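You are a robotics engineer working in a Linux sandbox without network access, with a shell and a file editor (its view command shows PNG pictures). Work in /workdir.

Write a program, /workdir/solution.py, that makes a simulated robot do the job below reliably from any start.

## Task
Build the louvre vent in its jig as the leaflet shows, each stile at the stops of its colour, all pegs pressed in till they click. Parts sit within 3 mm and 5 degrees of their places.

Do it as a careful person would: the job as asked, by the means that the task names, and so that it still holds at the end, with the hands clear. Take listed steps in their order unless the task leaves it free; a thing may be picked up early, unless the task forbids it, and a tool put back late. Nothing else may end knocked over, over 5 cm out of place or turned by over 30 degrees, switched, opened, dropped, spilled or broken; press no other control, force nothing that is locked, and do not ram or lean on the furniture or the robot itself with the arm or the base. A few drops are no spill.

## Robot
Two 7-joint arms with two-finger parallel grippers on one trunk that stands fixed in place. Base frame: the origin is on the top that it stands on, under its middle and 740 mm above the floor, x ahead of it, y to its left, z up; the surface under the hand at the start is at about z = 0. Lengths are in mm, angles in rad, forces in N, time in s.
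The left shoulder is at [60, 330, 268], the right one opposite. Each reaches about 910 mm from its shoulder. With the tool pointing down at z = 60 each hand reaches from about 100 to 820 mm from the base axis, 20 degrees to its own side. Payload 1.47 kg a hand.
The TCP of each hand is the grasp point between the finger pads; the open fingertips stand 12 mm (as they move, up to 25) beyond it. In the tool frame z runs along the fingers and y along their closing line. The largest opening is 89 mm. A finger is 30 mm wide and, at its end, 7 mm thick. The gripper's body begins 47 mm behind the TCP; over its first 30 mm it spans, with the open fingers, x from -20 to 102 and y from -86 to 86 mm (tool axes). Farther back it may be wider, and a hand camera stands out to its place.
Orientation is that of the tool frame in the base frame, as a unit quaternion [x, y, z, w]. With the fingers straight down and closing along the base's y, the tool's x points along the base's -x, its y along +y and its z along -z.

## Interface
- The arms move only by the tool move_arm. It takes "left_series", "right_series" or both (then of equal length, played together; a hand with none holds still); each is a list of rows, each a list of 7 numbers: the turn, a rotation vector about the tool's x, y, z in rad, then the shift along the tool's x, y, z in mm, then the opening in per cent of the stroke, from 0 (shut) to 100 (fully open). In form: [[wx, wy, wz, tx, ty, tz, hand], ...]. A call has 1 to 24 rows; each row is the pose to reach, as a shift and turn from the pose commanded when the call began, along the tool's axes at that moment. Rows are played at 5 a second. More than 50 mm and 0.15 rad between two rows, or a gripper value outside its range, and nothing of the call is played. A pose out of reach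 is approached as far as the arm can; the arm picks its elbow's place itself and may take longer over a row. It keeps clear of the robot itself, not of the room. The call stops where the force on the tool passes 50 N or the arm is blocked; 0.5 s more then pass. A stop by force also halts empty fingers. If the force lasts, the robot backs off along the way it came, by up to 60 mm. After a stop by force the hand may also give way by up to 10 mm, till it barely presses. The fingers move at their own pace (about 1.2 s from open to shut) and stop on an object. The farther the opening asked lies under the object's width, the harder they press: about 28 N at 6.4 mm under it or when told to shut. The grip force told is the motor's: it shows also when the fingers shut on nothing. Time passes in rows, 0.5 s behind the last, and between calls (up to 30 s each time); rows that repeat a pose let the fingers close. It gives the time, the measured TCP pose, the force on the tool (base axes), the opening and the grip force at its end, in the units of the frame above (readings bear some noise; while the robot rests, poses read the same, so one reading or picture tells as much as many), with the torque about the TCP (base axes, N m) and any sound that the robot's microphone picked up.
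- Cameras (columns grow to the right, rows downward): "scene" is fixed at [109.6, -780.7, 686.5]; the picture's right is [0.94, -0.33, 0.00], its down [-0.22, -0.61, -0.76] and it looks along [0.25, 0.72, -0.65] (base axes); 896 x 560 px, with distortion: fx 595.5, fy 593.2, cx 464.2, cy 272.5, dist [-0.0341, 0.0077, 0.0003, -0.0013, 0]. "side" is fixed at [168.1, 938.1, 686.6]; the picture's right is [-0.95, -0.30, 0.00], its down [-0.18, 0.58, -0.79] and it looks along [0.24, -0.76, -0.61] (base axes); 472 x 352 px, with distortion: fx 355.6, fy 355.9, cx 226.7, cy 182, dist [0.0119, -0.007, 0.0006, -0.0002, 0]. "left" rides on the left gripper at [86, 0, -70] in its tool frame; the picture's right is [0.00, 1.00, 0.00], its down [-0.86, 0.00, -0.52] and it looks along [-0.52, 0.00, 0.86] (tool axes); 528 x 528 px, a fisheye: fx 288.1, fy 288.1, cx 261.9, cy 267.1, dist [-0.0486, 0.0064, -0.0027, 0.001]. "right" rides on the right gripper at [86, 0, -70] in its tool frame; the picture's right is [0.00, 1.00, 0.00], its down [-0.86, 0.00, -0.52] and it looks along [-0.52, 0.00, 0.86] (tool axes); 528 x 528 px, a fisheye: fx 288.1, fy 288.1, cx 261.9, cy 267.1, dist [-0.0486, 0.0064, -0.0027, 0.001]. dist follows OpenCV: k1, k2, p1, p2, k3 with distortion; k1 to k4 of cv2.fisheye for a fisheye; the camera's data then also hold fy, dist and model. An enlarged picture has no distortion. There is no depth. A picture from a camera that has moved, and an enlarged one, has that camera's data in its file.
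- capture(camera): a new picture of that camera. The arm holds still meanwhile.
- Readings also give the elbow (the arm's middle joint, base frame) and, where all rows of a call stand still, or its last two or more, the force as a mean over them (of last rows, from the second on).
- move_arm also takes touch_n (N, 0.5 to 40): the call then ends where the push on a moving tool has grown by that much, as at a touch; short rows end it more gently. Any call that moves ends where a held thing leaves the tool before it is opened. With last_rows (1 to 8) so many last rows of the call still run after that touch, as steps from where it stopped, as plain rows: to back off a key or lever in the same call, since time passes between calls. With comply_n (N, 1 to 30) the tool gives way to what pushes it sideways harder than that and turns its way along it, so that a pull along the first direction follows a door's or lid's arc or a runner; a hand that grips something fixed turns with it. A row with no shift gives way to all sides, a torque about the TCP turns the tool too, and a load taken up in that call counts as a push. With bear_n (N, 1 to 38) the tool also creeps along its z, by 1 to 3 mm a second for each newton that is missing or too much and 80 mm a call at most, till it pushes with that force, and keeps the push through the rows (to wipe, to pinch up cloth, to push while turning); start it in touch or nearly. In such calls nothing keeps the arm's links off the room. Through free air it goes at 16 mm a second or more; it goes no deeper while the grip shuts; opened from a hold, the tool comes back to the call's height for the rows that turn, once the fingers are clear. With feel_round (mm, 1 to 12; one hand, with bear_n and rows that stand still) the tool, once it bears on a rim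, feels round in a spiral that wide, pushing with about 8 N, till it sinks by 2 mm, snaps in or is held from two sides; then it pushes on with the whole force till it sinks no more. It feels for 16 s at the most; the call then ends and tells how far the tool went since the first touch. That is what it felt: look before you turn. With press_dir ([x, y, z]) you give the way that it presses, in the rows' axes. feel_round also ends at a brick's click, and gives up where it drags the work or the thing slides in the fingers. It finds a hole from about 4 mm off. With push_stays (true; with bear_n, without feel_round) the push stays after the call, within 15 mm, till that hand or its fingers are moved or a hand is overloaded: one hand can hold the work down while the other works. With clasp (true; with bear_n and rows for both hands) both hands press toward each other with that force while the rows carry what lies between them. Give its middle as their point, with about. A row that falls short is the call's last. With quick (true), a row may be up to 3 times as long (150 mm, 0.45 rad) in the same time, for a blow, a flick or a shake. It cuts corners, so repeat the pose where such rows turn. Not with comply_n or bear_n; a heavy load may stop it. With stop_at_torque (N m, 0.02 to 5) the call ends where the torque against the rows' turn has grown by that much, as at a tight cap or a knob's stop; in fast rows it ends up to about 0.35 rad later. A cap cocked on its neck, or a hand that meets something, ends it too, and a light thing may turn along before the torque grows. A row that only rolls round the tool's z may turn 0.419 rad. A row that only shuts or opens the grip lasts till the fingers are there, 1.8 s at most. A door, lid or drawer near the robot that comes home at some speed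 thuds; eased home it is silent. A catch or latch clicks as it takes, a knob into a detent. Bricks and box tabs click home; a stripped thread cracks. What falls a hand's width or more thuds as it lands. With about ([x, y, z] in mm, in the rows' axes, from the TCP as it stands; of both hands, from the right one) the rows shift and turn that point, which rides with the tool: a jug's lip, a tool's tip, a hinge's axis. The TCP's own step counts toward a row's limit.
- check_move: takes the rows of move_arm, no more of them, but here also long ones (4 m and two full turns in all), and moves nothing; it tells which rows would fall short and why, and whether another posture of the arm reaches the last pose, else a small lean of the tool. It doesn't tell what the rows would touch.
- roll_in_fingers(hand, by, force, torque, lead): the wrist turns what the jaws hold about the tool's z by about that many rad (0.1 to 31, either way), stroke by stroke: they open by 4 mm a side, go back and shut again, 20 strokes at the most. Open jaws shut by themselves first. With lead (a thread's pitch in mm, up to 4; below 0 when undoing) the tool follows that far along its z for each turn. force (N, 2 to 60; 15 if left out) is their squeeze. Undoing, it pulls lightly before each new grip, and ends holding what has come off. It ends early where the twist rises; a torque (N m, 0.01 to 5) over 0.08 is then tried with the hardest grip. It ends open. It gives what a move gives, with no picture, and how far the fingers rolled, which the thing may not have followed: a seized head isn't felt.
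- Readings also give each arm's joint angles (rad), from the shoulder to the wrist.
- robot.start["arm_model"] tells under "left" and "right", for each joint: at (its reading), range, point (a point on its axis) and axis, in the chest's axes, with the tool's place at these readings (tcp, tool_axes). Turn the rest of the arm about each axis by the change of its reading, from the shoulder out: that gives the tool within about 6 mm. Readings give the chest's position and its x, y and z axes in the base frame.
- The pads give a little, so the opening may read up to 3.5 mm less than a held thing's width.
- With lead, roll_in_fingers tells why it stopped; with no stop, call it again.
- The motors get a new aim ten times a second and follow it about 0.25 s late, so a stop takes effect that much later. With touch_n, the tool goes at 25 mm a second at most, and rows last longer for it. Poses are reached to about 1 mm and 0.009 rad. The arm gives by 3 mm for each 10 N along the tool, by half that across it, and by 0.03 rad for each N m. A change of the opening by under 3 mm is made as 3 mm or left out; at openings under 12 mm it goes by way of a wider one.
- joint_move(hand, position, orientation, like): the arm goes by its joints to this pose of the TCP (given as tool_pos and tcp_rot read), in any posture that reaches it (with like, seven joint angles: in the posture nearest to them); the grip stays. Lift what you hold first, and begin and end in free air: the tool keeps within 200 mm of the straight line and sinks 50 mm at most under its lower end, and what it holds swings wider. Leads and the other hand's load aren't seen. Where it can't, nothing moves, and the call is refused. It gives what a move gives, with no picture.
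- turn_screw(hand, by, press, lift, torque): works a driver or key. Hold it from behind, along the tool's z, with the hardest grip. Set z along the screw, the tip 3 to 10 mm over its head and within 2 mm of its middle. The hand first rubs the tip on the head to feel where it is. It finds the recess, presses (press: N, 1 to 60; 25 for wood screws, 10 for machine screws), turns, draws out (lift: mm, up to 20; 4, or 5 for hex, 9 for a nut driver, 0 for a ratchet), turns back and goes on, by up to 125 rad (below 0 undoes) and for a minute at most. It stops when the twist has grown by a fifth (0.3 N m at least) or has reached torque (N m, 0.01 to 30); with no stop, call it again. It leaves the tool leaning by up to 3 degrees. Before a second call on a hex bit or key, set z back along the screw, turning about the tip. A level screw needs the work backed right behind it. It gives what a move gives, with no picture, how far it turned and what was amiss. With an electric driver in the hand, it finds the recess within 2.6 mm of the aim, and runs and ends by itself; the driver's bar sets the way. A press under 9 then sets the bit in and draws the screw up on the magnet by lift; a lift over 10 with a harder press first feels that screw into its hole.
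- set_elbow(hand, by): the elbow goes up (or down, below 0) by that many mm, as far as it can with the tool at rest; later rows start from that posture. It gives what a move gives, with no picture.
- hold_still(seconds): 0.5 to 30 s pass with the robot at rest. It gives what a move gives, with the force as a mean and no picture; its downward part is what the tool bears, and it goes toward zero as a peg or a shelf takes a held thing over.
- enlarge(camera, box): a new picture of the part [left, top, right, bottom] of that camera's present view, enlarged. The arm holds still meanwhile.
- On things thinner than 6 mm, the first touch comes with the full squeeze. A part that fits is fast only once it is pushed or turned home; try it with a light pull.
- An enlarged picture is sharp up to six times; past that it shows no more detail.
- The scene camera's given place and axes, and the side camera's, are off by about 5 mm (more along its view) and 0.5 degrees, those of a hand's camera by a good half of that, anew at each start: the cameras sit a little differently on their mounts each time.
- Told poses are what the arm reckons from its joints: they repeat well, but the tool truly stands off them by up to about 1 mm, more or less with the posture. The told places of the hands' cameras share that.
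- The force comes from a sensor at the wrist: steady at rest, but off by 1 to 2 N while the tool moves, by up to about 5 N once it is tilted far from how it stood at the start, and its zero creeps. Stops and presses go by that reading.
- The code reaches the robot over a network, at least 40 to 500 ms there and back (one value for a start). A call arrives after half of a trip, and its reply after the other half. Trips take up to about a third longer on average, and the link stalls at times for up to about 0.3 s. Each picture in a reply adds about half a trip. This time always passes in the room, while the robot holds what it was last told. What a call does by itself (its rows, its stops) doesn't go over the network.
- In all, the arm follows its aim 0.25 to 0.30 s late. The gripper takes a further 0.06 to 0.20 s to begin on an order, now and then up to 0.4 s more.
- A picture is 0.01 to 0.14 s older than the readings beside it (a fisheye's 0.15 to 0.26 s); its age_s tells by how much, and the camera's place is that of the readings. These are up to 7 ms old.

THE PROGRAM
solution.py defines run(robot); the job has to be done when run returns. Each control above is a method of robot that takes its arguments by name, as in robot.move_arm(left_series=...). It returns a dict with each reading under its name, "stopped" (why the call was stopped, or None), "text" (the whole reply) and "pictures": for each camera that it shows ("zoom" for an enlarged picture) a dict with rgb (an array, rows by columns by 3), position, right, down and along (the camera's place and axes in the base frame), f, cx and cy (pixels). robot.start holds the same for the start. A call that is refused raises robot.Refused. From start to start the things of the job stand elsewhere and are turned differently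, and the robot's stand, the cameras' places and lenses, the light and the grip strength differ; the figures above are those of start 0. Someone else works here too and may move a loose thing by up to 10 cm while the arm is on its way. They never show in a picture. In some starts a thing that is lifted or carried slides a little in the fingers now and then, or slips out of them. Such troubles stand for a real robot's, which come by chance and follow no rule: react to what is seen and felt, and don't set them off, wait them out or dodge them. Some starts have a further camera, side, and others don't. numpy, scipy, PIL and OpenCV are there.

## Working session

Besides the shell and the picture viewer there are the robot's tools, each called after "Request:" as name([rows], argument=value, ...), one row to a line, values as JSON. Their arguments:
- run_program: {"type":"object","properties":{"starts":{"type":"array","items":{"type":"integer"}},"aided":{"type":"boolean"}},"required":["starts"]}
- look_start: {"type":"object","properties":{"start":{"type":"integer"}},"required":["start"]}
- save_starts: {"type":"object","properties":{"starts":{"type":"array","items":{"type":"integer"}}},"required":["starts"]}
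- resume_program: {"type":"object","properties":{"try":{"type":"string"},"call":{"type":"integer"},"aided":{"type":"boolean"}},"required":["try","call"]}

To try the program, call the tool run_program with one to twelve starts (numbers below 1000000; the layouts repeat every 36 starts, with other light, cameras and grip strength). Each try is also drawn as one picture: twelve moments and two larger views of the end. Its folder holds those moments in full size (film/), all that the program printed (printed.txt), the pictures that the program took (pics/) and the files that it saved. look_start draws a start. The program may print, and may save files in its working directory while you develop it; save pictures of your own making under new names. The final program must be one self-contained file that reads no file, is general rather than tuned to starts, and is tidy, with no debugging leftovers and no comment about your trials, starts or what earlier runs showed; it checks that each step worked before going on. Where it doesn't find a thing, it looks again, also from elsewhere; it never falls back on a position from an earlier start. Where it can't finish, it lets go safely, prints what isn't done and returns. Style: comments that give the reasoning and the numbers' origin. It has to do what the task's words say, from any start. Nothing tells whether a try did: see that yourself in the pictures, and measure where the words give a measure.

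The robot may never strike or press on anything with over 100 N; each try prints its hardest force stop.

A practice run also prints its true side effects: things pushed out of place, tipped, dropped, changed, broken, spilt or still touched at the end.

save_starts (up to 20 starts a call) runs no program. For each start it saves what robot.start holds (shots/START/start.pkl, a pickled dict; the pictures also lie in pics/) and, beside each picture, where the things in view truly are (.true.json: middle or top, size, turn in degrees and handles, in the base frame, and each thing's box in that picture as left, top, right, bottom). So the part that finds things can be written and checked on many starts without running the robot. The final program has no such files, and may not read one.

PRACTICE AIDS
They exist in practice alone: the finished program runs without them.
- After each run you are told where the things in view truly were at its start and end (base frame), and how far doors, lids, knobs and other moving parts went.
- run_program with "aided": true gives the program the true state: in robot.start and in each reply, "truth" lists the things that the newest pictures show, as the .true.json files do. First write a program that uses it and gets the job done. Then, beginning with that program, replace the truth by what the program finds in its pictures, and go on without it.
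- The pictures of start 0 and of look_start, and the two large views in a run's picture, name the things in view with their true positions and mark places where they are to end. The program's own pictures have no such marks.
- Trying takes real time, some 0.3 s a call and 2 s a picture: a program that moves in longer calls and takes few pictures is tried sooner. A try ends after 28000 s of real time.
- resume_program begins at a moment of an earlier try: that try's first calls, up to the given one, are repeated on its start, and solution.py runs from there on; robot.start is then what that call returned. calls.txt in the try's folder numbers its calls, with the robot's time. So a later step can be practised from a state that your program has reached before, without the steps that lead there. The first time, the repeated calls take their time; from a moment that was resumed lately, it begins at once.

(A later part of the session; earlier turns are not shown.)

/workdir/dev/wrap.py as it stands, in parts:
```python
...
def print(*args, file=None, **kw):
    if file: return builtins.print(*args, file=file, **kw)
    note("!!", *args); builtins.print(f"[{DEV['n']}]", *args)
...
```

```bash
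cd /workdir && cut -c1-200 runs/016_start2/notes.txt | grep -v "cand\|hole \|true-est" | sed -n 1,130p
```

```text
[0] ===== 0 look round 0s
[21] calib left 6 [-2.4   0.23  2.37] [-0.32  4.05 -1.89] [ 1.22 -0.96  0.25] [-3.52  2.59  0.5 ] <[16.3 38.3 37.9] [0.4 0.3 0.6]>
[43] calib right 6 [0.28 1.19 2.07] [ 1.69  0.37 -2.65] [ 1.15 -1.33 -0.67] [-1.68  1.83 -0.68] <[34.3 51.8 37.9] [0.8 0.5 0.6]>
[61] close [ 63.96 210.82   5.61] 0.77
[62] close [209.43 188.39   5.7 ] 0.76
[63] close [ 32.33 161.51   4.19] 0.80
[64] close [ 17.98 274.2    5.43] 0.78
[64] ===== 1 red stile 130s
[66] take <[-180.    0.    0.] [ 0.  -0.  42.5]> (32, 46, np.float64(0.0))
[68] confirm red stile left 0.87 <[-0.3  0.2  0. ] [-1.2 -0.4  0.2]>
[70] confirm red stile left 0.83 <[-0.2 -0.   0. ] [-0.4 -0.3 -0. ]>
[75] held 0.80 <[-0.2  0.1 -0.1] [ 1.2 -1.   0.1]>
[75] sight 0.80 <[0. 0. 0.] [-0.2 -0.   0.1]>
[77] in <[ 0.   0.  -0.1] [-0.1  0.2  0.2]> [-0.3 -0.4 -1.9]
[81] sight 0.78 <[ 0.  -0.   0.1] [-0.5  0.   0. ]>
[81] inspect red stile 0.79 <[-0.1  0.3 -0.3] [-0.4  0.3 -0.1]> 1.29
[81] ===== 2 blue stile 162s
[84] take <[-180.    0.    0.] [ 0.  -0.  42.5]> (32, 46, np.float64(0.0))
[86] confirm blue stile right 0.89 <[-2.6  0.1  0. ] [-0.1 -2.6  0.8]>
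[88] confirm blue stile right 0.81 <[-0.7  0.1  0.1] [-0.3 -0.5  0.2]>
[93] held 0.78 <[-0.6 -0.1 -0.1] [0.2 0.5 0.7]>
[93] sight 0.82 <[-0.  -0.1  0. ] [-0.9  0.3 -0. ]>
[95] in <[-0.1 -0.1  0.1] [-0.8  0.2  0.1]> [-0.9 -0.6  2.9]
[99] sight 0.81 <[-0.  0.  0.] [-0.6  0.3 -0.2]>
[99] inspect blue stile 0.83 <[-0.2  0.3  0. ] [-0.8 -0.4 -0.2]> 1.24
[99] ===== 3 slat 1 194s
[101] take <[-180.    0.    0.] [-12.    0.   26.8]> (8, 16.5, np.float64(0.0))
[103] confirm slat right 0.86 <[ 0.2  0.  -0.1] [-0.8 -0.6 -0.1]>
[105] confirm slat right 0.77 <[-0.6  0.  -0. ] [-0.1 -0.2  0.7]>
[111] held 0.70 <[ 0.4  0.  -0.2] [-0.4 -1.7 -0.8]>
[111] sight 0.81 <[-0.   0.1 -0. ] [-0.6 -0.  -0.5]>
[113] in <[ 0.1 -0.4 -0. ] [ 0.4 -0.4  3.1]> [-0.1  0.  -0.1]
[116] held 0.81 <[-0.   0.  -0.1] [-0.1  0.2 -2.9]>
[116] sight 0.79 <[0.  0.3 0.1] [-0.2 -0.1 -0.1]>
[118] in <[-0.2  0.  -0.1] [-0.2 -0.1  5.8]> [ 0.1 -0.1 -0.1]
[121] held 0.76 <[-0.  -0.   0.1] [-0.5 -0.1 -6.4]>
[121] sight 0.77 <[0.1 0.4 0. ] [-0.2 -0.  -0.2]>
[123] in <[-0.1 -0.3  0.8] [-0.9  1.4 13.5]> [-0.7 -0.9  1.6]
[124] !! slat 1: the slat does not go into its seat
[132] take <[-180.    0.    0.] [-12.    0.   26.8]> (8, 16.5, np.float64(0.0))
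[134] confirm slat right 0.35 <[ 2.1  0.  -0.5] [ 0.3 -2.1  1.7]>
[134] !! slat 1: the slat is not where it was seen
[139] take <[-180.    0.    0.] [-12.    0.   26.8]> (8, 16.5, np.float64(0.0))
[142] confirm slat right 0.86 <[ 0.2 -0.   0.1] [-1.6  0.7 -0.6]>
[144] confirm slat right 0.86 <[-0.9  0.  -0.5] [-0.1 -0.4  0.7]>
[149] held 0.82 <[ 0.4 -0.  -0.3] [-0.3 -1.6  0.7]>
[149] sight 0.76 <[0.  0.4 0.1] [-0.2 -0.1 -0.5]>
[151] in <[ 0.  -0.2 -0.1] [ 0.1 -0.4 -0.2]> [-2.3 -4.5  4.6]
[155] sight 0.79 <[-0.   0.3  0.1] [ 0.3 -0.2 -0.3]>
[155] inspect slat 0.85 <[ 0.1  0.  -0.1] [-0.2 -0.2 -1.6]> 1.63
[155] ===== 4 slat 2 348s
[157] take <[-180.    0.    0.] [-12.    0.   26.8]> (8, 16.5, np.float64(0.0))
[160] confirm slat right 0.92 <[-0.7 -0.  -0.2] [-1.9 -3.9 -0.4]>
[162] confirm slat right 0.77 <[ 0.1  0.  -0.1] [-0.2 -0.2  0.6]>
[167] held 0.87 <[ 0.3 -0.  -0.2] [-0.3 -1.3  1.1]>
[167] sight 0.74 <[-0.   0.4  0.1] [ 0.   0.1 -0.2]>
[169] in <[ 0.  -0.3  0.1] [0.2 0.1 0. ]> [-3.5 -6.8  8.5]
[173] sight 0.75 <[-0.1  0.3  0.1] [ 0.3 -0.1 -0.3]>
[173] inspect slat 0.93 <[ 0.  -0.  -0.1] [-0.1 -0.3 -1.3]> 1.42
[173] ===== 5 slat 3 396s
[175] take <[-180.    0.    0.] [-12.    0.   26.8]> (8, 16.5, np.float64(0.0))
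[178] confirm slat right 0.43 <[-1.1 -0.  -0.1] [-1.7 -5.3 -0.9]>
[178] !! slat 3: the slat is not where it was seen
[183] take <[-180.    0.    0.] [-12.    0.   26.8]> (8, 16.5, np.float64(0.0))
[186] confirm slat right 0.66 <[-2.4 -0.  -1.5] [-1.  -4.2 -3.8]>
[188] !! slat 3: the slat did not come between the fingers
[193] take <[  0.  165.7   0. ] [ 5.5  0.  32.7]> (8, 16.5, np.float64(2.0))
[195] confirm slat right 0.68 <[ 1.9  0.  -0.4] [ 7.6  7.3 -2.1]>
[197] !! slat 3: the slat did not come between the fingers
[202] take <[-180.    0.    0.] [-12.    0.   26.8]> (8, 16.5, np.float64(0.0))
[205] confirm slat right 0.92 <[ 0.2  0.  -1.1] [-0.4 -4.1 -0.3]>
[207] confirm slat right 0.82 <[-0.   0.  -0.2] [ 0.  -0.3  0.5]>
[212] held 0.88 <[ 0.3 -0.  -0.3] [-0.6 -1.3  0.9]>
[212] sight 0.75 <[-0.   0.3  0. ] [ 0.2 -0.1  0.2]>
[214] in <[-0.1 -0.2 -0.1] [-0.1 -0.3 -0.4]> [-1.7 -4.4  5.7]
[218] sight 0.78 <[-0.1  0.2  0. ] [ 0.5 -0.1  0. ]>
[218] inspect slat 0.92 <[-0.1  0.  -0.1] [-0.1 -0.3 -1. ]> 1.15
[218] ===== 6 slat 4 492s
[225] take <[  0. 180.   0.] [12.   0.  26.8]> (8, 16.5, np.float64(0.0))
[228] confirm slat right 0.85 <[ 3.2 -0.  -1.1] [ 0.9 -4.2 -0.7]>
[230] confirm slat right 0.80 <[-1.  -0.   0.2] [0.3 0.2 0.7]>
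[235] REFUSED move_arm row 1 steps farther than a row can; nothing moved
[235] !! ove /     self.read(self.robot.move_arm(**self.rows(part), **how)) /               ~~~~~~~~~~~~~~~~~~~^^^^^^^^^^^^^^^^^^^^^^^^^^ /   File "solution.py", line 1664, in call /     try: r = geta
[237] REFUSED move_arm row 1 steps farther than a row can; nothing moved
```

```bash
cd /workdir && sed -n '74,95p;150,165p' runs/016_start11/log.txt | cut -c1-330; echo; sed -n '108,132p;228,240p' runs/016_start2/log.txt | cut -c1-330
```

```text
74 move_arm right {'right_series': 3} 1.9s 109.2 [ 275.7 -538.2   77. ] [ 0.  -0.3 -1.8] 31.9 [-0.29 -0.32 -0.53  2.82 -0.27  0.62 -0.51] None
75 check_move right {'right_series': 3} 0.4s every row is in reach
76 move_arm right {'right_series': 18} 6.0s 114.4 [ 225.  -333.5   76.5] [ 0.  -0.2 -1.5] 31.9 [ 0.72 -1.66 -1.14  3.16 -1.14  1.65  2.31] None
77 set_elbow right {'hand': 'right', 'by': 250} 1.5s 115.2 [ 225.  -333.8   76.5] [-0.1 -0.1 -1.5] 31.9 [ 0.72 -1.66 -1.14  3.16 -1.14  1.65  2.3 ] None {'right hand out of reach, approached as far as the arm can': 'row 1'}
78 capture None {'camera': 'right'} 0.9s
79 move_arm right {'right_series': 2} 1.5s 116.4 [ 224.1 -335.6   68.2] [ 0.  -0.5 -1.5] 31.9 [ 0.77 -1.94 -1.32  3.16 -1.32  1.93  2.36] None
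80 move_arm right {'right_series': 5, 'touch_n': 12} 1.5s 117.8 [ 225.4 -336.    59. ] [ 0.1 -0.1 -1.4] 31.9 [ 0.77 -2.02 -1.43  3.16 -1.42  2.02  2.37] None {'right hand out of reach, approached as far as the arm can': 'row 4 (row 4: joint 2, 4 at its end (1 is at the shoulder); short by 4.0 mm and 0.0 rad)'}
81 move_arm right {'right_series': 3} 1.3s 118.9 [ 224.6 -335.2   76.6] [-0.1  0.2 -1.2] 31.9 [ 0.83 -1.95 -1.26  3.14 -1.26  1.95  2.4 ] None
82 move_arm right {'right_series': 4} 1.4s 120.3 [ 224.1 -336.6   76.4] [ 0.  -0.1 -1.4] 31.9 [ 0.74 -1.79 -1.2   3.16 -1.2   1.78  2.33] None
83 set_elbow right {'hand': 'right', 'by': 250} 0.7s 121.2 [ 224.3 -336.6   76.4] [-0.1 -0.1 -1.5] 31.9 [ 0.74 -1.79 -1.2   3.16 -1.2   1.78  2.33] None {'right hand out of reach, approached as far as the arm can': 'row 1'}
84 capture None {'camera': 'right'} 1.3s
85 move_arm right {'right_series': 2} 1.2s 122.3 [ 224.5 -335.7   68.2] [ 0.   0.3 -1.5] 31.9 [ 0.78 -1.94 -1.32  3.16 -1.32  1.94  2.37] None
86 move_arm right {'right_series': 5, 'touch_n': 12} 1.6s 123.7 [ 225.5 -335.7   58.9] [-0.6  0.2 -0.9] 31.9 [ 0.78 -2.02 -1.43  3.16 -1.42  2.02  2.37] None {'right hand out of reach, approached as far as the arm can': 'row 4 (row 4: joint 2, 4 at its end (1 is at the shoulder); short by 4.0 mm and 0.0 rad)'}
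87 move_arm right {'right_series': 3} 1.4s 124.9 [ 224.4 -335.4   76.4] [ 0.  -0.2 -1.6] 31.9 [ 0.83 -1.95 -1.26  3.14 -1.26  1.95  2.4 ] None
88 move_arm right {'right_series': 4} 1.5s 126.3 [ 224.3 -335.8   76.7] [ 0.1 -0.3 -1.4] 31.9 [ 0.73 -1.74 -1.18  3.16 -1.18  1.73  2.32] None
89 set_elbow right {'hand': 'right', 'by': 250} 1.0s 127.3 [ 224.7 -336.2   77. ] [ 0.  -0.2 -1.5] 31.9 [ 0.72 -1.71 -1.16  3.16 -1.16  1.7   2.31] None {'right hand out of reach, approached as far as the arm can': 'row 1'}
90 capture None {'camera': 'right'} 0.7s
91 move_arm right {'right_series': 2} 1.4s 128.8 [ 224.2 -336.2   68.3] [-0.1 -0.1 -1.4] 31.9 [ 0.77 -1.9  -1.31  3.16 -1.3   1.9   2.36] None
92 move_arm right {'right_series': 5, 'touch_n': 12} 2.1s 130.4 [ 225.  -336.1   58.4] [-1.3 -0.5 -0.4] 31.9 [ 0.77 -2.02 -1.44  3.16 -1.42  2.02  2.36] stopped in row 5 (right hand): the force on the tool changed by as much as was asked; the commanded pose now lies on the row's line, as far along as the tool got {'right hand ou
93 move_arm right {'right_series': 3} 1.5s 131.8 [ 225.2 -335.9   74.8] [-0.1  0.2 -1.3] 31.9 [ 0.82 -1.95 -1.28  3.14 -1.28  1.95  2.39] None
94 move_arm right {'right_series': 2} 1.1s 132.8 [ 224.9 -336.   124.7] [ 0.  -0.1 -1.5] 31.9 [ 0.91 -1.77 -0.92  3.05 -0.94  1.82  2.4 ] None
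95 move_arm right {'right_series': 15} 4.1s 136.6 [ 276.5 -539.3  116.7] [ 0.  -0.2 -1.6] 31.9 [ 0.72 -1.7  -1.21  2.64 -1.31  1.86  0.3 ] None
150 set_elbow right {'hand': 'right', 'by': 250} 1.4s 208.8 [ 354.2 -326.7   99.1] [ 0.3 -0.5 -0.1] 8.1 [ 0.71 -0.11 -1.16  2.61  0.65  1.1  -0.9 ] None {'right hand out of reach, approached as far as the arm can': 'row 1'}
151 capture None {'camera': 'right'} 1.2s
152 move_arm right {'right_series': 3} 1.4s 210.2 [ 303.  -324.    95.9] [ 0.4 -0.9  0.1] 8.1 [ 0.51 -0.35 -1.06  2.78  0.42  1.03 -0.79] None
153 move_arm right {'right_series': 21, 'touch_n': 12} 9.5s 214.5 [ 303.6 -291.1   61.8] [1.3 0.  1.6] 8.1 [ 0.7  -0.29 -1.15  2.87  0.63  0.84 -0.94] stopped in row 19 (right hand): the force on the tool changed by as much as was asked; the commanded pose now lies on the row's line, as far along as the tool got {'stopped in row
154 move_arm right {'right_series': 7} 4.0s 216.5 [ 304.1 -330.2   99.3] [ 0.2 -0.5 -0.3] 8.1 [ 0.45 -0.4  -1.04  2.8   0.39  1.   -0.77] None
155 move_arm right {'right_series': 7} 2.2s 218.6 [ 353.1 -326.8   98.9] [ 0.4 -0.7 -0.1] 8.1 [ 0.68 -0.1  -1.13  2.61  0.66  1.11 -0.93] None
156 capture None {'camera': 'right'} 1.0s
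157 move_arm right {'right_series': 3} 1.7s 220.2 [ 302.4 -319.6   92.7] [ 1.3 -0.7  0.3] 8.1 [ 0.52 -0.36 -1.06  2.79  0.42  1.   -0.77] None
158 move_arm right {'right_series': 21, 'touch_n': 12} 9.0s 224.6 [ 303.1 -286.8   58.4] [-0.1 -0.6  0.3] 8.1 [ 0.72 -0.26 -1.14  2.87  0.67  0.85 -0.94] stopped in row 19 (right hand): the force on the tool changed by as much as was asked; the commanded pose now lies on the row's line, as far along as the tool got {'stopped in 
159 move_arm right {'right_series': 7} 4.2s 226.5 [ 302.1 -325.3   96.9] [ 0.3 -0.4 -0.3] 8.1 [ 0.43 -0.42 -1.02  2.83  0.4   0.98 -0.76] None
160 move_arm right {'right_series': 7} 2.6s 228.7 [ 352.3 -322.1   95.8] [ 0.2 -0.7 -0.1] 8.1 [ 0.66 -0.09 -1.1   2.62  0.68  1.1  -0.93] None
161 capture None {'camera': 'right'} 1.0s
162 move_arm right {'right_series': 3} 2.0s 230.2 [ 302.3 -319.4   92.7] [ 0.4 -0.7  0. ] 8.1 [ 0.5  -0.35 -1.04  2.79  0.44  1.01 -0.78] None
163 move_arm right {'right_series': 21, 'touch_n': 12} 7.8s 234.3 [ 303.5 -289.4   61.3] [ 1. -1.  1.] 8.1 [ 0.66 -0.29 -1.1   2.88  0.65  0.83 -0.93] stopped in row 18 (right hand): the force on the tool changed by as much as was asked; the commanded pose now lies on the row's line, as far along as the tool got {'stopped in row
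164 move_arm right {'right_series': 7} 3.4s 236.2 [ 302.7 -325.3   96.4] [ 0.2 -0.7 -0.2] 8.1 [ 0.44 -0.39 -1.02  2.81  0.42  0.99 -0.77] None
165 move_arm right {'right_series': 2} 1.2s 237.2 [ 303.4 -326.1  145.7] [ 0.4 -0.7 -0.2] 8.1 [ 0.3  -0.56 -0.87  2.78  0.31  1.13 -0.58] None

108 check_move right {'right_series': 2} 0.7s every row is in reach
109 move_arm right {'right_series': 13} 4.1s 212.2 [403.7  22.7  97.7] [ 0.   0.  -0.1] 8.0 [-0.71  0.7   1.34  2.49  0.38  0.12  0.04] None
110 set_elbow right {'hand': 'right', 'by': 250} 2.2s 214.3 [403.5  23.2  98. ] [ 0.3  0.1 -0.3] 8.0 [-0.28  0.29  0.94  2.38  1.25  0.46 -0.56] None {'right hand out of reach, approached as far as the arm can': 'row 1'}
111 capture None {'camera': 'right'} 1.7s
112 move_arm right {'right_series': 3} 2.1s 216.9 [353.4  26.   95.6] [ 0.   0.2 -0.1] 8.0 [-0.29  0.17  1.03  2.49  1.45  0.47 -0.64] None
113 move_arm right {'right_series': 21, 'touch_n': 12} 9.7s 222.3 [354.1  66.6  53.8] [-0.1  0.  -0.1] 8.0 [-0.07  0.47  0.95  2.34  1.8   0.18 -1.03] stopped in row 21 (right hand): the force on the tool changed by as much as was asked; the commanded pose now lies on the row's line, as far along as the tool got {'stopped in row
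114 move_arm right {'right_series': 9} 4.2s 225.1 [354.1  20.5  99.9] [ 0.4 -0.2  0. ] 8.0 [-0.3   0.11  1.04  2.52  1.56  0.47 -0.71] None
115 move_arm right {'right_series': 5} 2.1s 227.3 [403.6  24.2  99.7] [ 0.2  0.5 -0.6] 8.0 [-0.34  0.31  1.    2.38  1.19  0.43 -0.51] None
116 capture None {'camera': 'right'} 1.8s
117 move_arm right {'right_series': 3} 2.1s 229.8 [354.7  23.8  98.9] [0.  0.  0.1] 8.0 [-0.38  0.17  1.11  2.5   1.42  0.47 -0.61] None
118 move_arm right {'right_series': 21, 'touch_n': 12} 9.2s 235.0 [354.4  62.6  58.5] [ 0.1 -0.1 -0.1] 8.0 [-0.15  0.48  1.03  2.36  1.7   0.16 -0.95] stopped in row 21 (right hand): the force on the tool changed by as much as was asked; the commanded pose now lies on the row's line, as far along as the tool got {'stopped in row
119 move_arm right {'right_series': 8} 4.9s 237.6 [354.4  19.  102.4] [-0.2  0.1 -0.2] 8.0 [-0.4   0.11  1.13  2.52  1.54  0.47 -0.7 ] None
120 move_arm right {'right_series': 5} 2.4s 239.8 [405.5  21.2 102.7] [-0.1 -0.1  0. ] 8.0 [-0.42  0.33  1.08  2.39  1.16  0.41 -0.5 ] None
121 capture None {'camera': 'right'} 2.1s
122 move_arm right {'right_series': 3} 1.8s 242.3 [355.7  19.5 103.9] [ 0.1 -0.1 -0.1] 8.0 [-0.51  0.17  1.23  2.51  1.4   0.47 -0.61] None
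123 move_arm right {'right_series': 21, 'touch_n': 12} 9.6s 247.1 [354.1  53.7  69.3] [-0.7 -0.9  1.6] 8.0 [-0.28  0.47  1.15  2.4   1.65  0.14 -0.93] stopped in row 19 (right hand): the force on the tool changed by as much as was asked; the commanded pose now lies on the row's line, as far along as the tool got {'stopped in row
124 move_arm right {'right_series': 7} 3.7s 249.5 [356.5  12.8 105.8] [0.  0.  0.1] 8.0 [-0.58  0.11  1.3   2.53  1.5   0.48 -0.67] None
125 move_arm right {'right_series': 2} 1.5s 250.9 [356.3  12.9 155.8] [ 0.3  0.1 -0.3] 8.0 [-0.56 -0.32  1.19  2.54  1.52  0.88 -0.48] None
126 move_arm right {'right_series': 9} 3.3s 253.8 [271.8 209.1 139.7] [ 0.   0.2 -0.3] 8.0 [-1.   -0.79  1.91  1.79  0.96  1.12  0.37] None
127 set_elbow right {'hand': 'right', 'by': 250} 2.6s 255.7 [271.6 208.8 140.1] [ 0.   0.2 -0.3] 8.0 [-1.49 -0.43  2.6   1.83  0.4   0.86  0.69] None {'right hand out of reach, approached as far as the arm can': 'row 1'}
128 move_arm right {'right_series': 16, 'touch_n': 4} 3.9s 259.1 [272.2 208.3  90.5] [-0.2 -0.1  0. ] 8.0 [-1.49 -0.52  2.61  1.87  0.49  0.76  0.62] stopped in row 12 (right hand): the force on the tool changed by as much as was asked; the commanded pose now lies on the row's line, as far along as the tool got {'stopped in row 
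129 move_arm right {'right_series': 1} 1.8s 261.1 [272.3 208.6  90.9] [-0.2 -0.1  0.2] 14.7 [-1.49 -0.52  2.61  1.87  0.49  0.76  0.62] None {'left_mean force': [0.01, -0.72, 0.08], 'right_mean force': [-0.13, 0.08, 0.09]}
130 move_arm right {'right_series': 3} 1.0s 262.7 [272.5 205.3 116. ] [-0.3  0.   0.1] 14.7 [-1.46 -0.47  2.57  1.86  0.46  0.81  0.64] None
131 check_move right {'right_series': 2} 0.8s every row is in reach
132 check_move right {'right_series': 2} 0.4s every row is in reach
228 capture None {'camera': 'right'} 1.1s
229 move_arm right {'right_series': 4, 'touch_n': 6} 3.1s 446.9 [271.5 326.8  54.9] [-0.4  0.2  0.4] 16.6 [-1.66 -1.03  2.72  1.04  0.39  1.14 -2.25] None
230 capture None {'camera': 'right'} 1.1s
231 move_arm right {'right_series': 1} 1.6s 449.3 [271.6 326.8  55. ] [-0.4  0.3  0.4] 8.0 [-1.66 -1.03  2.72  1.04  0.39  1.14 -2.25] None {'left_mean force': [-0.06, -1.21, 0.19], 'right_mean force': [-0.33, 0.31, 0.4]}
232 move_arm right {'right_series': 3} 2.0s 451.1 [271.1 327.4  89.9] [-0.3 -0.1  0. ] 8.0 [-1.61 -1.01  2.61  1.    0.47  1.23 -2.27] None
233 check_move right {'right_series': 4} 0.8s every row is in reach
234 move_arm right {'right_series': 24} 2.8s 454.2 [270.4 327.1 169.1] [-0.7  0.1  0. ] 8.0 [-1.63 -0.96  2.58  0.85  0.46  1.42 -2.25] None {'right hand out of reach, approached as far as the arm can': 'row 3 (row 3: the arm would meet the other arm; short by 15.0 mm and 0.122 rad)'}
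235 move_arm REFUSED row 1 steps farther than a row can; nothing moved
236 move_arm right {'right_series': 24} 2.1s 456.1 [270.3 327.2 168.5] [-0.5  0.1 -0.2] 8.0 [-1.63 -0.97  2.58  0.85  0.46  1.42 -2.25] None {'right hand out of reach, approached as far as the arm can': 'row 1 (row 1: the arm would meet the other arm; short by 26.0 mm and 0.122 rad)'}
237 move_arm REFUSED row 1 steps farther than a row can; nothing moved
```

```bash
cd /workdir && for s in 1 4 19; do echo "== $s"; grep -n "===== 7" -A8 runs/016_start$s/notes.txt | grep -v true-est | cut -c1-160; grep -n "out of reach\|fall short" runs/016_start$s/log.txt | grep -v set_elbow | head -5 | cut -c1-420; done; echo; grep -v "cand\|hole \|true-est" runs/016_start9/notes.txt | sed -n 8,30p | cut -c1-160; sed -n 88,99p runs/016_start9/log.txt | cut -c1-400; sed -n 317p runs/016_start11/log.txt | cut -c1-500;  sed -n 485,488p runs/016_start11/log.txt | cut -c1-500
```

```text
== 1
136:[184] ===== 7 slat 5 348s
137-[186] take <[-180.    0.    0.] [-12.    0.   26.8]> (8, 16.5, np.float64(0.0))
138-[188] confirm slat left 0.95 <[-0.3 -0.  -0. ] [-0.3 -2.8 -0.3]>
140-[190] confirm slat left 0.84 <[ 0.4  0.  -0.2] [ 0.  -0.1  0.7]>
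142-[195] !! slat 5: the left hand fell short of its aim
143-[202] take <[-180.    0.    0.] [-12.    0.   26.8]> (8, 16.5, np.float64(0.0))
144-[204] confirm slat left 0.96 <[-0.1  0.  -0.3] [ 0.4 -1.5 -1. ]>
194:194 move_arm left {'left_series': 17} 5.0s 313.8 [ 398.  -105.5  139.9] [ 0.1 -0.2 -0.3] 8.0 [ 0.99  1.21  0.29  0.48 -0.57  2.18  1.07] None {'left hand out of reach, approached as far as the arm can': 'row 14 (row 14: the arm is stretched; short by 16.0 mm and 0.035 rad)'}
195:195 move_arm left {'left_series': 3} 1.7s 314.8 [ 398.4 -106.9  136.9] [ 0.  -0.3 -0.1] 8.0 [ 1.01  1.24  0.27  0.42 -0.57  2.19  1.05] None {'left hand out of reach, approached as far as the arm can': 'row 1 (row 1: the arm is stretched; short by 18.0 mm and 0.017 rad)'}
196:196 move_arm left {'left_series': 2} 1.2s 315.9 [ 398.1 -105.6  150.9] [ 0.1 -0.3 -0.4] 8.0 [ 1.02  1.24  0.24  0.38 -0.56  2.22  1.03] None {'left hand out of reach, approached as far as the arm can': 'row 1 (row 1: the arm is stretched; short by 11.0 mm and 0.0 rad)'}
210:210 move_arm left {'left_series': 17} 5.3s 340.9 [ 397.7 -106.6  138.5] [ 0.1 -0.4 -0.2] 8.0 [ 1.04  1.27  0.19  0.36 -0.52  2.21  1.01] None {'left hand out of reach, approached as far as the arm can': 'row 14 (row 14: the arm is stretched; short by 15.0 mm and 0.017 rad)'}
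212:212 move_arm left {'left_series': 3} 0.9s 343.1 [ 398.4 -107.3  137. ] [ 0.  -0.1 -0.4] 8.0 [ 1.04  1.24  0.14  0.42 -0.47  2.18  1.02] None {'left hand out of reach, approached as far as the arm can': 'row 1 (row 1: the arm is stretched; short by 19.0 mm and 0.017 rad)'}
== 4
128:[171] ===== 7 slat 5 347s
129-[173] take <[  0. 180.   0.] [12.   0.  26.8]> (8, 16.5, np.float64(0.0))
130-[175] confirm slat left 0.93 <[-0.5 -0.   0.2] [ 0.8  1.1 -0.3]>
132-[177] confirm slat left 0.79 <[-0.  -0.  -0.1] [0.3 0.3 0.1]>
134-[183] !! slat 5: the left hand fell short of its aim
135-[190] take <[  0. 180.   0.] [12.   0.  26.8]> (8, 16.5, np.float64(0.0))
136-[192] confirm slat left 0.91 <[-0.  -0.  -0.1] [ 0.2 -0.5 -0.1]>
181:181 move_arm left {'left_series': 17} 6.3s 298.8 [ 399.6 -105.1  138.3] [ 0.7 -1.   1.1] 8.0 [ 1.06  1.26  0.06  0.38 -0.42  2.2   0.99] None {'left hand out of reach, approached as far as the arm can': 'row 14 (row 14: the arm is stretched; short by 15.0 mm and 0.017 rad)'}
183:183 move_arm left {'left_series': 3} 1.7s 300.9 [ 399.9 -105.7  134.5] [ 0.5 -1.2  0.7] 8.0 [ 1.06  1.25  0.02  0.4  -0.38  2.18  0.99] None {'left hand out of reach, approached as far as the arm can': 'row 1 (row 1: the arm is stretched; short by 16.0 mm and 0.0 rad)'}
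184:184 move_arm left {'left_series': 2} 1.2s 301.9 [ 397.7 -104.3  145.9] [ 0.7 -1.   1.2] 8.0 [ 1.07  1.28 -0.01  0.32 -0.36  2.23  0.96] None {'left hand out of reach, approached as far as the arm can': 'row 1 (row 1: the arm is stretched; short by 13.0 mm and 0.0 rad)'}
198:198 move_arm left {'left_series': 17} 5.3s 326.4 [ 399.9 -104.7  139.4] [ 1.1 -0.8  0.7] 8.0 [ 1.01  1.19  0.2   0.5  -0.5   2.15  1.05] None {'left hand out of reach, approached as far as the arm can': 'row 14 (row 14: the arm is stretched; short by 15.0 mm and 0.035 rad)'}
199:199 move_arm left {'left_series': 3} 1.4s 327.7 [ 399.3 -106.8  129. ] [ 0.5 -0.7  1.2] 8.0 [ 1.05  1.29  0.13  0.35 -0.47  2.2   1.  ] None {'left hand out of reach, approached as far as the arm can': 'row 1 (row 1: the arm is stretched; short by 11.0 mm and 0.017 rad)'}
== 19
124:[177] ===== 7 slat 5 350s
125-[179] take <[-180.    0.    0.] [-12.    0.   26.8]> (8, 16.5, np.float64(0.0))
126-[182] confirm slat right 0.90 <[-0.5  0.   0.1] [-0.6  0.6 -0.6]>
128-[184] confirm slat right 0.83 <[-0.3  0.  -0. ] [ 0.  -0.3  0.7]>
130-[188] !! lse step()) /      ~~~~~~~~~~~^^^^^^^^^^^^ /   File "solution.py", line 1579, in attempt /     return step() /   File "solution.py", line 1507, in 
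131-[190] !! end 7 slat 5 375s cpu 37s
9:9 check_move left {'left_series': 2} 0.6s left hand would fall short: row 2 (row 2: the arm is stretched; short by 15.0 mm and 0.192 rad; no clear posture reaches the last pose from here; it does with the tool turned by [-0.244, -0.087, 0.0] 
17:17 check_move left {'left_series': 1} 0.5s left hand would fall short: row 1 (row 1: the arm would meet the other arm; short by 50.0 mm and 0.297 rad; no clear posture reaches the last pose from here)
138:138 check_move right {'right_series': 2} 0.6s right hand would fall short: row 1, 2 (row 1: the arm would meet the robot's body; short by 181.0 mm and 0.489 rad; another posture of the arm reaches the last pose)
141:141 move_arm right {'right_series': 11} 1.4s 223.9 [ 245.2 -220.   116.8] [-0.3  0.3  0. ] 16.4 [ 2.41  1.38 -2.27  3.05  1.19  1.7  -0.84] None {'right hand out of reach, approached as far as the arm can': "row 6 (row 6: the arm would meet the robot's body; short by 28.0 mm and 0.07 rad)"}
158:158 check_move right {'right_series': 2} 0.8s right hand would fall short: row 1 (row 1: the arm would meet the robot's body; short by 187.0 mm and 0.401 rad; another posture of the arm reaches the last pose)

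[64] ===== 1 red stile 120s
[66] take <[-180.    0.    0.] [ 0.  -0.  42.5]> (32, 46, np.float64(0.0))
[68] confirm red stile left 0.87 <[-0.6  0.   0. ] [-0.7 -1.   0.1]>
[70] confirm red stile left 0.86 <[-0.2  0.   0. ] [-0.2 -0.4  0.5]>
[75] held 0.79 <[-0.1 -0.1  0. ] [-0.9 -0.2 -3.1]>
[75] sight 0.80 <[-0.   0.1 -0. ] [-0.3  0.2 -1. ]>
[77] in <[ 0.  -0.4 -0.1] [0.6 0.2 0.3]> [ 0.2 -0.1 -0.4]
[81] sight 0.79 <[0. 0. 0.] [-0.3  0.3 -0.2]>
[81] inspect red stile 0.77 <[ 0.   0.4 -0.1] [-0.2 -0.1 -0.1]> 1.22
[81] ===== 2 blue stile 148s
[84] take <[-180.    0.    0.] [ 0.  -0.  42.5]> (32, 46, np.float64(0.0))
[86] confirm blue stile right 0.89 <[0.1 0.2 0.1] [ 0.  -0.6  0.2]>
[88] confirm blue stile right 0.85 <[-0.   0.1  0. ] [-0.5 -0.3 -0.4]>
[93] held 0.79 <[ 0.1 -0.1 -0.2] [ 1.8 -1.8  0.1]>
[93] sight 0.79 <[-0.1 -0.   0. ] [-0.5  0.4 -0.1]>
[95] in <[-0.2 -0.1 -0.1] [ 0.5  0.1 14.7]> [ 0.  -0.7  0.7]
[97] !! blue stile: the blue stile slipped out of the fingers
[155] !! blue stile: no blue stile was found
[211] !! blue stile: no blue stile was found
[272] !! blue stile: no blue stile was found
[332] !! blue stile: no blue stile was found
[392] !! blue stile: no blue stile was found
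[392] !! Traceback (most recent call last): /   File "solution.py", line 1706, in run /     (job.attempt(name, step) if hasattr(job, 'attempt') else step()) /  
88 capture None {'camera': 'right'} 0.9s
89 move_arm right {'right_series': 1} 1.6s 139.5 [ 338.6 -238.8   41.9] [0.3 0.1 0.2] 32.0 [ 0.19 -0.17  0.14  2.88  0.06  0.44  0.35] None {'left_mean force': [-0.24, 0.0, -0.37], 'right_mean force': [0.39, 0.59, 0.12]}
90 move_arm right {'right_series': 3} 1.5s 140.8 [ 338.4 -238.3   77. ] [ 0.2  0.3 -2. ] 32.0 [ 0.2  -0.32  0.13  2.85  0.07  0.6   0.34] None
91 check_move right {'right_series': 3} 0.2s every row is in reach
92 move_arm right {'right_series': 18} 5.0s 145.5 [453.5  14.   75.7] [ 0.1  0.1 -2.1] 32.0 [ 0.34  0.41  0.4   2.01 -0.24  0.77  2.45] None
93 capture None {'camera': 'right'} 1.1s
94 move_arm right {'right_series': 2} 1.5s 146.9 [454.8  16.4  68.8] [0.6 0.2 0.1] 32.9 [ 0.35  0.43  0.4   2.   -0.24  0.76  2.45] None
95 move_arm right {'right_series': 5, 'touch_n': 12} 1.6s 148.2 [455.2  16.3  68.8] [ 0.  -0.7  0.7] 32.0 [ 0.35  0.43  0.39  2.   -0.24  0.76  2.45] stopped in row 3 (right hand): the force on the tool changed by as much as was asked; the commanded pose now lies on the row's line, as far along as the tool got {'stopped in row 3 (right hand)': "the force on the tool changed by as much as was asked
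96 move_arm right {'right_series': 1} 1.3s 149.3 [454.2  16.3  75.7] [ 0.   0.1 -2.1] 32.0 [ 0.35  0.41  0.4   2.01 -0.23  0.76  2.45] None
97 move_arm right {'right_series': 4} 1.1s 150.7 [455.7  16.6  78.8] [ 0.2  0.2 -0.1] 0.0 [ 0.35  0.41  0.39  1.99 -0.22  0.78  2.44] stopped in row 4 (right hand): the held thing left the tool; the commanded pose is now the measured one {'stopped in row 4 (right hand)': 'the held thing left the tool; the commanded pose is now the measured one'}
98 check_move right {'right_series': 2} 0.2s every row is in reach
99 move_arm right {'right_series': 20} 2.7s 155.6 [430.8   1.8 230. ] [ 0.4  0.2 -0.4] 88.8 [ 0.1   0.11  0.66  1.93 -0.08  1.12  0.26] None
317 move_arm right {'right_series': 13, 'touch_n': 12} 8.0s 479.9 [ 315.7 -451.7   69.7] [-0.4  0.6  0.2] 30.4 [ 0.11 -0.38 -0.64  2.88 -0.39  0.61 -0.17] stopped in row 13 (right hand): the force on the tool changed by as much as was asked; the commanded pose now lies on the row's line, as far along as the tool got {'stopped in row 13 (right hand)': "the force on the tool changed by as much as was asked; the commanded pose now lies on the row's line, as far along as the tool got"}
485 enlarge None {'camera': 'right', 'box': [207, 204, 314, 311]} 0.5s
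486 move_arm right {'right_series': 4, 'touch_n': 6} 4.1s 739.5 [ 467.5 -146.    34.7] [-0.1 -0.7  1.2] 25.5 [ 1.06  0.27 -0.65  2.49  1.88  0.45 -2.27] stopped in row 4 (right hand): the force on the tool changed by as much as was asked; the commanded pose now lies on the row's line, as far along as the tool got {'stopped in row 4 (right hand)': "the force on the tool changed by as much as was asked; the commanded pose now lies on the row's line, as far along as the tool got"}
487 move_arm right {'right_series': 2} 1.6s 740.5 [ 444.4 -178.6   85.2] [-0.2 -0.9  0.3] 25.5 [ 1.05 -0.05 -0.69  2.65  1.57  0.3  -2.09] None
488 check_move right {'right_series': 1} 0.1s every row is in reach
```

```bash
cd /workdir && sed -n '136,144p;156,190p' runs/016_start19/log.txt | cut -c1-290; python3 - <<'E'
import pickle,glob,numpy as np
np.set_printoptions(precision=2,suppress=True)
st=pickle.load(open(glob.glob('runs/016_start19/state07*')[0],'rb'))
m=st['start']['arm_model']['right']
for k,v in m.items(): print(k,np.array(v))
E
```

```text
136 move_arm right {'right_series': 5} 1.7s 220.1 [ 302.5 -356.1   91. ] [-0.3  0.3  0.1] 88.3 [ 1.31  0.33 -1.94  2.69  0.86  1.38 -1.28] None
137 capture None {'camera': 'right'} 1.5s
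138 check_move right {'right_series': 2} 0.6s right hand would fall short: row 1, 2 (row 1: the arm would meet the robot's body; short by 181.0 mm and 0.489 rad; another posture of the arm reaches the last pose)
139 check_move right {'right_series': 2} 0.4s every row is in reach
140 check_move right {'right_series': 2} 0.2s every row is in reach
141 move_arm right {'right_series': 11} 1.4s 223.9 [ 245.2 -220.   116.8] [-0.3  0.3  0. ] 16.4 [ 2.41  1.38 -2.27  3.05  1.19  1.7  -0.84] None {'right hand out of reach, approached as far as the arm can': "row 6 (row 6: the arm would meet the robot's body; short by 28.0 mm and 0.07 rad)"
142 set_elbow right {'hand': 'right', 'by': 250} 0.6s 224.9 [ 245.3 -219.8  117. ] [-0.2  0.   0.1] 16.4 [ 2.41  1.38 -2.27  3.05  1.19  1.7  -0.84] None {'right hand out of reach, approached as far as the arm can': 'row 1'}
143 move_arm right {'right_series': 6} 1.4s 227.2 [180.1 -63.9 126.5] [-0.3  0.1  0. ] 16.4 [ 2.81  1.73 -1.98  2.67  1.28  1.89 -0.24] None
144 capture None {'camera': 'right'} 1.2s
156 move_arm right {'right_series': 5} 1.3s 251.0 [ 321.8 -395.3   93.7] [-0.3  0.1 -0.3] 88.8 [ 1.04  0.13 -1.74  2.58  0.71  1.28 -1.19] None
157 capture None {'camera': 'right'} 1.2s
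158 check_move right {'right_series': 2} 0.8s right hand would fall short: row 1 (row 1: the arm would meet the robot's body; short by 187.0 mm and 0.401 rad; another posture of the arm reaches the last pose)
159 check_move right {'right_series': 2} 0.5s right hand would fall short: row 1, 2 (row 1: the arm would meet the robot's body; short by 219.0 mm and 0.471 rad; another posture of the arm reaches the last pose)
160 check_move right {'right_series': 2} 0.2s every row is in reach
161 check_move right {'right_series': 2} 0.3s every row is in reach
162 move_arm right {'right_series': 14} 2.8s 257.6 [170.7 -38.3 126.9] [-0.3  0.1  0.1] 16.4 [ 2.83  1.69 -1.96  2.63  1.32  1.87 -0.19] None
163 set_elbow right {'hand': 'right', 'by': 250} 0.8s 259.0 [170.4 -38.4 127.7] [-0.1  0.1  0.3] 16.4 [ 3.06  1.13 -1.96  2.66  1.07  1.36 -0.02] None {'right hand out of reach, approached as far as the arm can': 'row 1'}
164 capture None {'camera': 'right'} 2.1s
165 move_arm right {'right_series': 4, 'touch_n': 6} 2.3s 263.2 [169.  -37.   56.2] [-0.1  0.4 -0.1] 16.4 [ 3.    1.09 -1.7   2.71  1.31  1.2  -0.09] None
166 capture None {'camera': 'right'} 1.2s
167 move_arm right {'right_series': 1} 2.0s 265.0 [169.  -37.   56.3] [-0.2  0.1  0.1] 8.0 [ 3.    1.09 -1.7   2.71  1.31  1.2  -0.09] None {'left_mean force': [-0.08, 0.22, -0.26], 'right_mean force': [-0.1, 0.2, 0.02]}
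168 move_arm right {'right_series': 3} 1.7s 266.4 [169.2 -38.2  91.9] [ 0.   0.2 -0.5] 8.0 [ 3.04  1.11 -1.84  2.7   1.19  1.27 -0.05] None
169 check_move right {'right_series': 2} 0.4s every row is in reach
170 move_arm right {'right_series': 17} 6.5s 271.4 [ 372.4 -434.8   99. ] [-0.2  0.  -0.2] 8.0 [ 1.81 -0.21 -2.48  2.33  0.46  1.24 -0.95] None
171 capture None {'camera': 'right'} 1.4s
172 move_arm right {'right_series': 3} 1.9s 273.2 [ 320.6 -429.5   95.9] [-0.4  0.5 -0.6] 8.0 [ 1.71 -0.08 -2.47  2.48  0.48  1.26 -1.07] None
173 move_arm right {'right_series': 20, 'touch_n': 12} 12.3s 278.0 [ 321.3 -388.6   51.5] [-2.1 -4.5  5.6] 8.0 [ 1.79 -0.13 -2.46  2.61  0.6   1.05 -1.13] None
174 move_arm right {'right_series': 1} 4.9s 280.1 [ 321.3 -388.6   51.5] [-0.2  0.4 -0.3] 14.8 [ 1.78 -0.13 -2.46  2.61  0.6   1.05 -1.13] None {'left_mean force': [-0.07, 0.3, -0.24], 'right_mean force': [-0.11, 0.07, -0.06]}
175 move_arm right {'right_series': 3} 0.8s 281.6 [ 321.5 -403.8   66.9] [-0.4  0.2 -0.3] 14.8 [ 1.75 -0.1  -2.46  2.58  0.57  1.12 -1.12] None
176 move_arm right {'right_series': 5} 1.0s 283.3 [ 321.7 -428.7   92. ] [-0.1  0.  -0.1] 88.8 [ 1.67 -0.07 -2.44  2.5   0.52  1.23 -1.1 ] None
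177 capture None {'camera': 'right'} 1.1s
178 check_move right {'right_series': 2} 0.6s every row is in reach
179 check_move right {'right_series': 2} 0.2s every row is in reach
180 move_arm right {'right_series': 16} 2.5s 288.8 [140.7 -18.6 126.3] [-0.3  0.   0.3] 16.4 [ 2.9   1.71 -1.96  2.61  1.36  1.89 -0.08] None
181 set_elbow right {'hand': 'right', 'by': 250} 1.8s 290.1 [140.8 -19.  126.3] [-0.1  0.1 -0.1] 16.4 [ 3.06  1.33 -1.93  2.63  1.2   1.53  0.02] None {'right hand out of reach, approached as far as the arm can': 'row 1'}
182 capture None {'camera': 'right'} 1.4s
183 move_arm right {'right_series': 4, 'touch_n': 6} 2.8s 294.1 [138.6 -15.3  55.7] [-0.2  0.3 -0.2] 16.4 [ 3.04  1.33 -1.68  2.67  1.41  1.41 -0.  ] None
184 capture None {'camera': 'right'} 1.2s
185 move_arm right {'right_series': 1} 1.4s 295.8 [138.6 -15.2  55.8] [-0.2  0.  -0.1] 8.0 [ 3.04  1.33 -1.68  2.67  1.41  1.41 -0.  ] None {'left_mean force': [-0.04, 0.18, -0.13], 'right_mean force': [-0.16, 0.13, -0.04]}
186 move_arm right {'right_series': 3} 1.8s 297.1 [138.6 -16.8  91. ] [-0.2  0.3 -0.3] 8.0 [ 3.06  1.32 -1.8   2.65  1.3   1.46  0.02] None
187 check_move right {'right_series': 2} 0.6s right hand would fall short: row 1, 2 (row 1: the arm would meet the robot's body; short by 319.0 mm and 0.611 rad; another posture of the arm reaches the last pose)
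188 check_move right {'right_series': 5} 0.8s right hand would fall short: row 2, 3, 4, 5 (row 2: the arm would meet the robot's body; short by 98.0 mm and 0.785 rad; another posture of the arm reaches the last pose)
189 move_arm right {'right_series': 20} 6.5s 303.5 [ 321.1 -519.7  329.2] [-0.1  0.3 -0.3] 8.0 [ 1.64  0.69 -2.54  2.22  0.37  1.52 -0.43] None
190 set_elbow right {'hand': 'right', 'by': 250} 1.9s 305.1 [ 321.  -519.8  329. ] [-0.6  0.1 -0.4] 8.0 [ 2.35  0.53 -3.02  2.24  0.07  1.44 -0.1 ] None {'right hand out of reach, approached as far as the arm can': 'row 1'}
at [-0.91 -0.59  0.43  2.26  0.24  1.44  2.56]
range [[-3.05  3.05]
 [-2.02  2.06]
 [-3.05  3.05]
 [-0.05  3.16]
 [-3.05  3.05]
 [-1.66  3.11]
 [-3.05  3.05]]
point [[  60.  -330.     0. ]
 [  60.  -330.     0. ]
 [ -40.2 -200.7  243.1]
 [   1.3 -218.7  269.8]
 [ 303.3 -395.5  299.5]
 [ 303.3 -395.5  299.5]
 [ 366.9 -437.1  202.5]]
axis [[ 0.    0.    1.  ]
 [ 0.79  0.61  0.  ]
 [-0.34  0.44  0.83]
 [ 0.51  0.83 -0.23]
 [ 0.83 -0.54 -0.13]
 [ 0.55  0.84  0.  ]
 [ 0.    0.   -1.  ]]
slides [False False False False False False False]
tcp [ 367.1 -437.1   52.7]
tool_axes [[-1. -0. -0.]
 [-0.  1.  0.]
 [ 0.  0. -1.]]
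```

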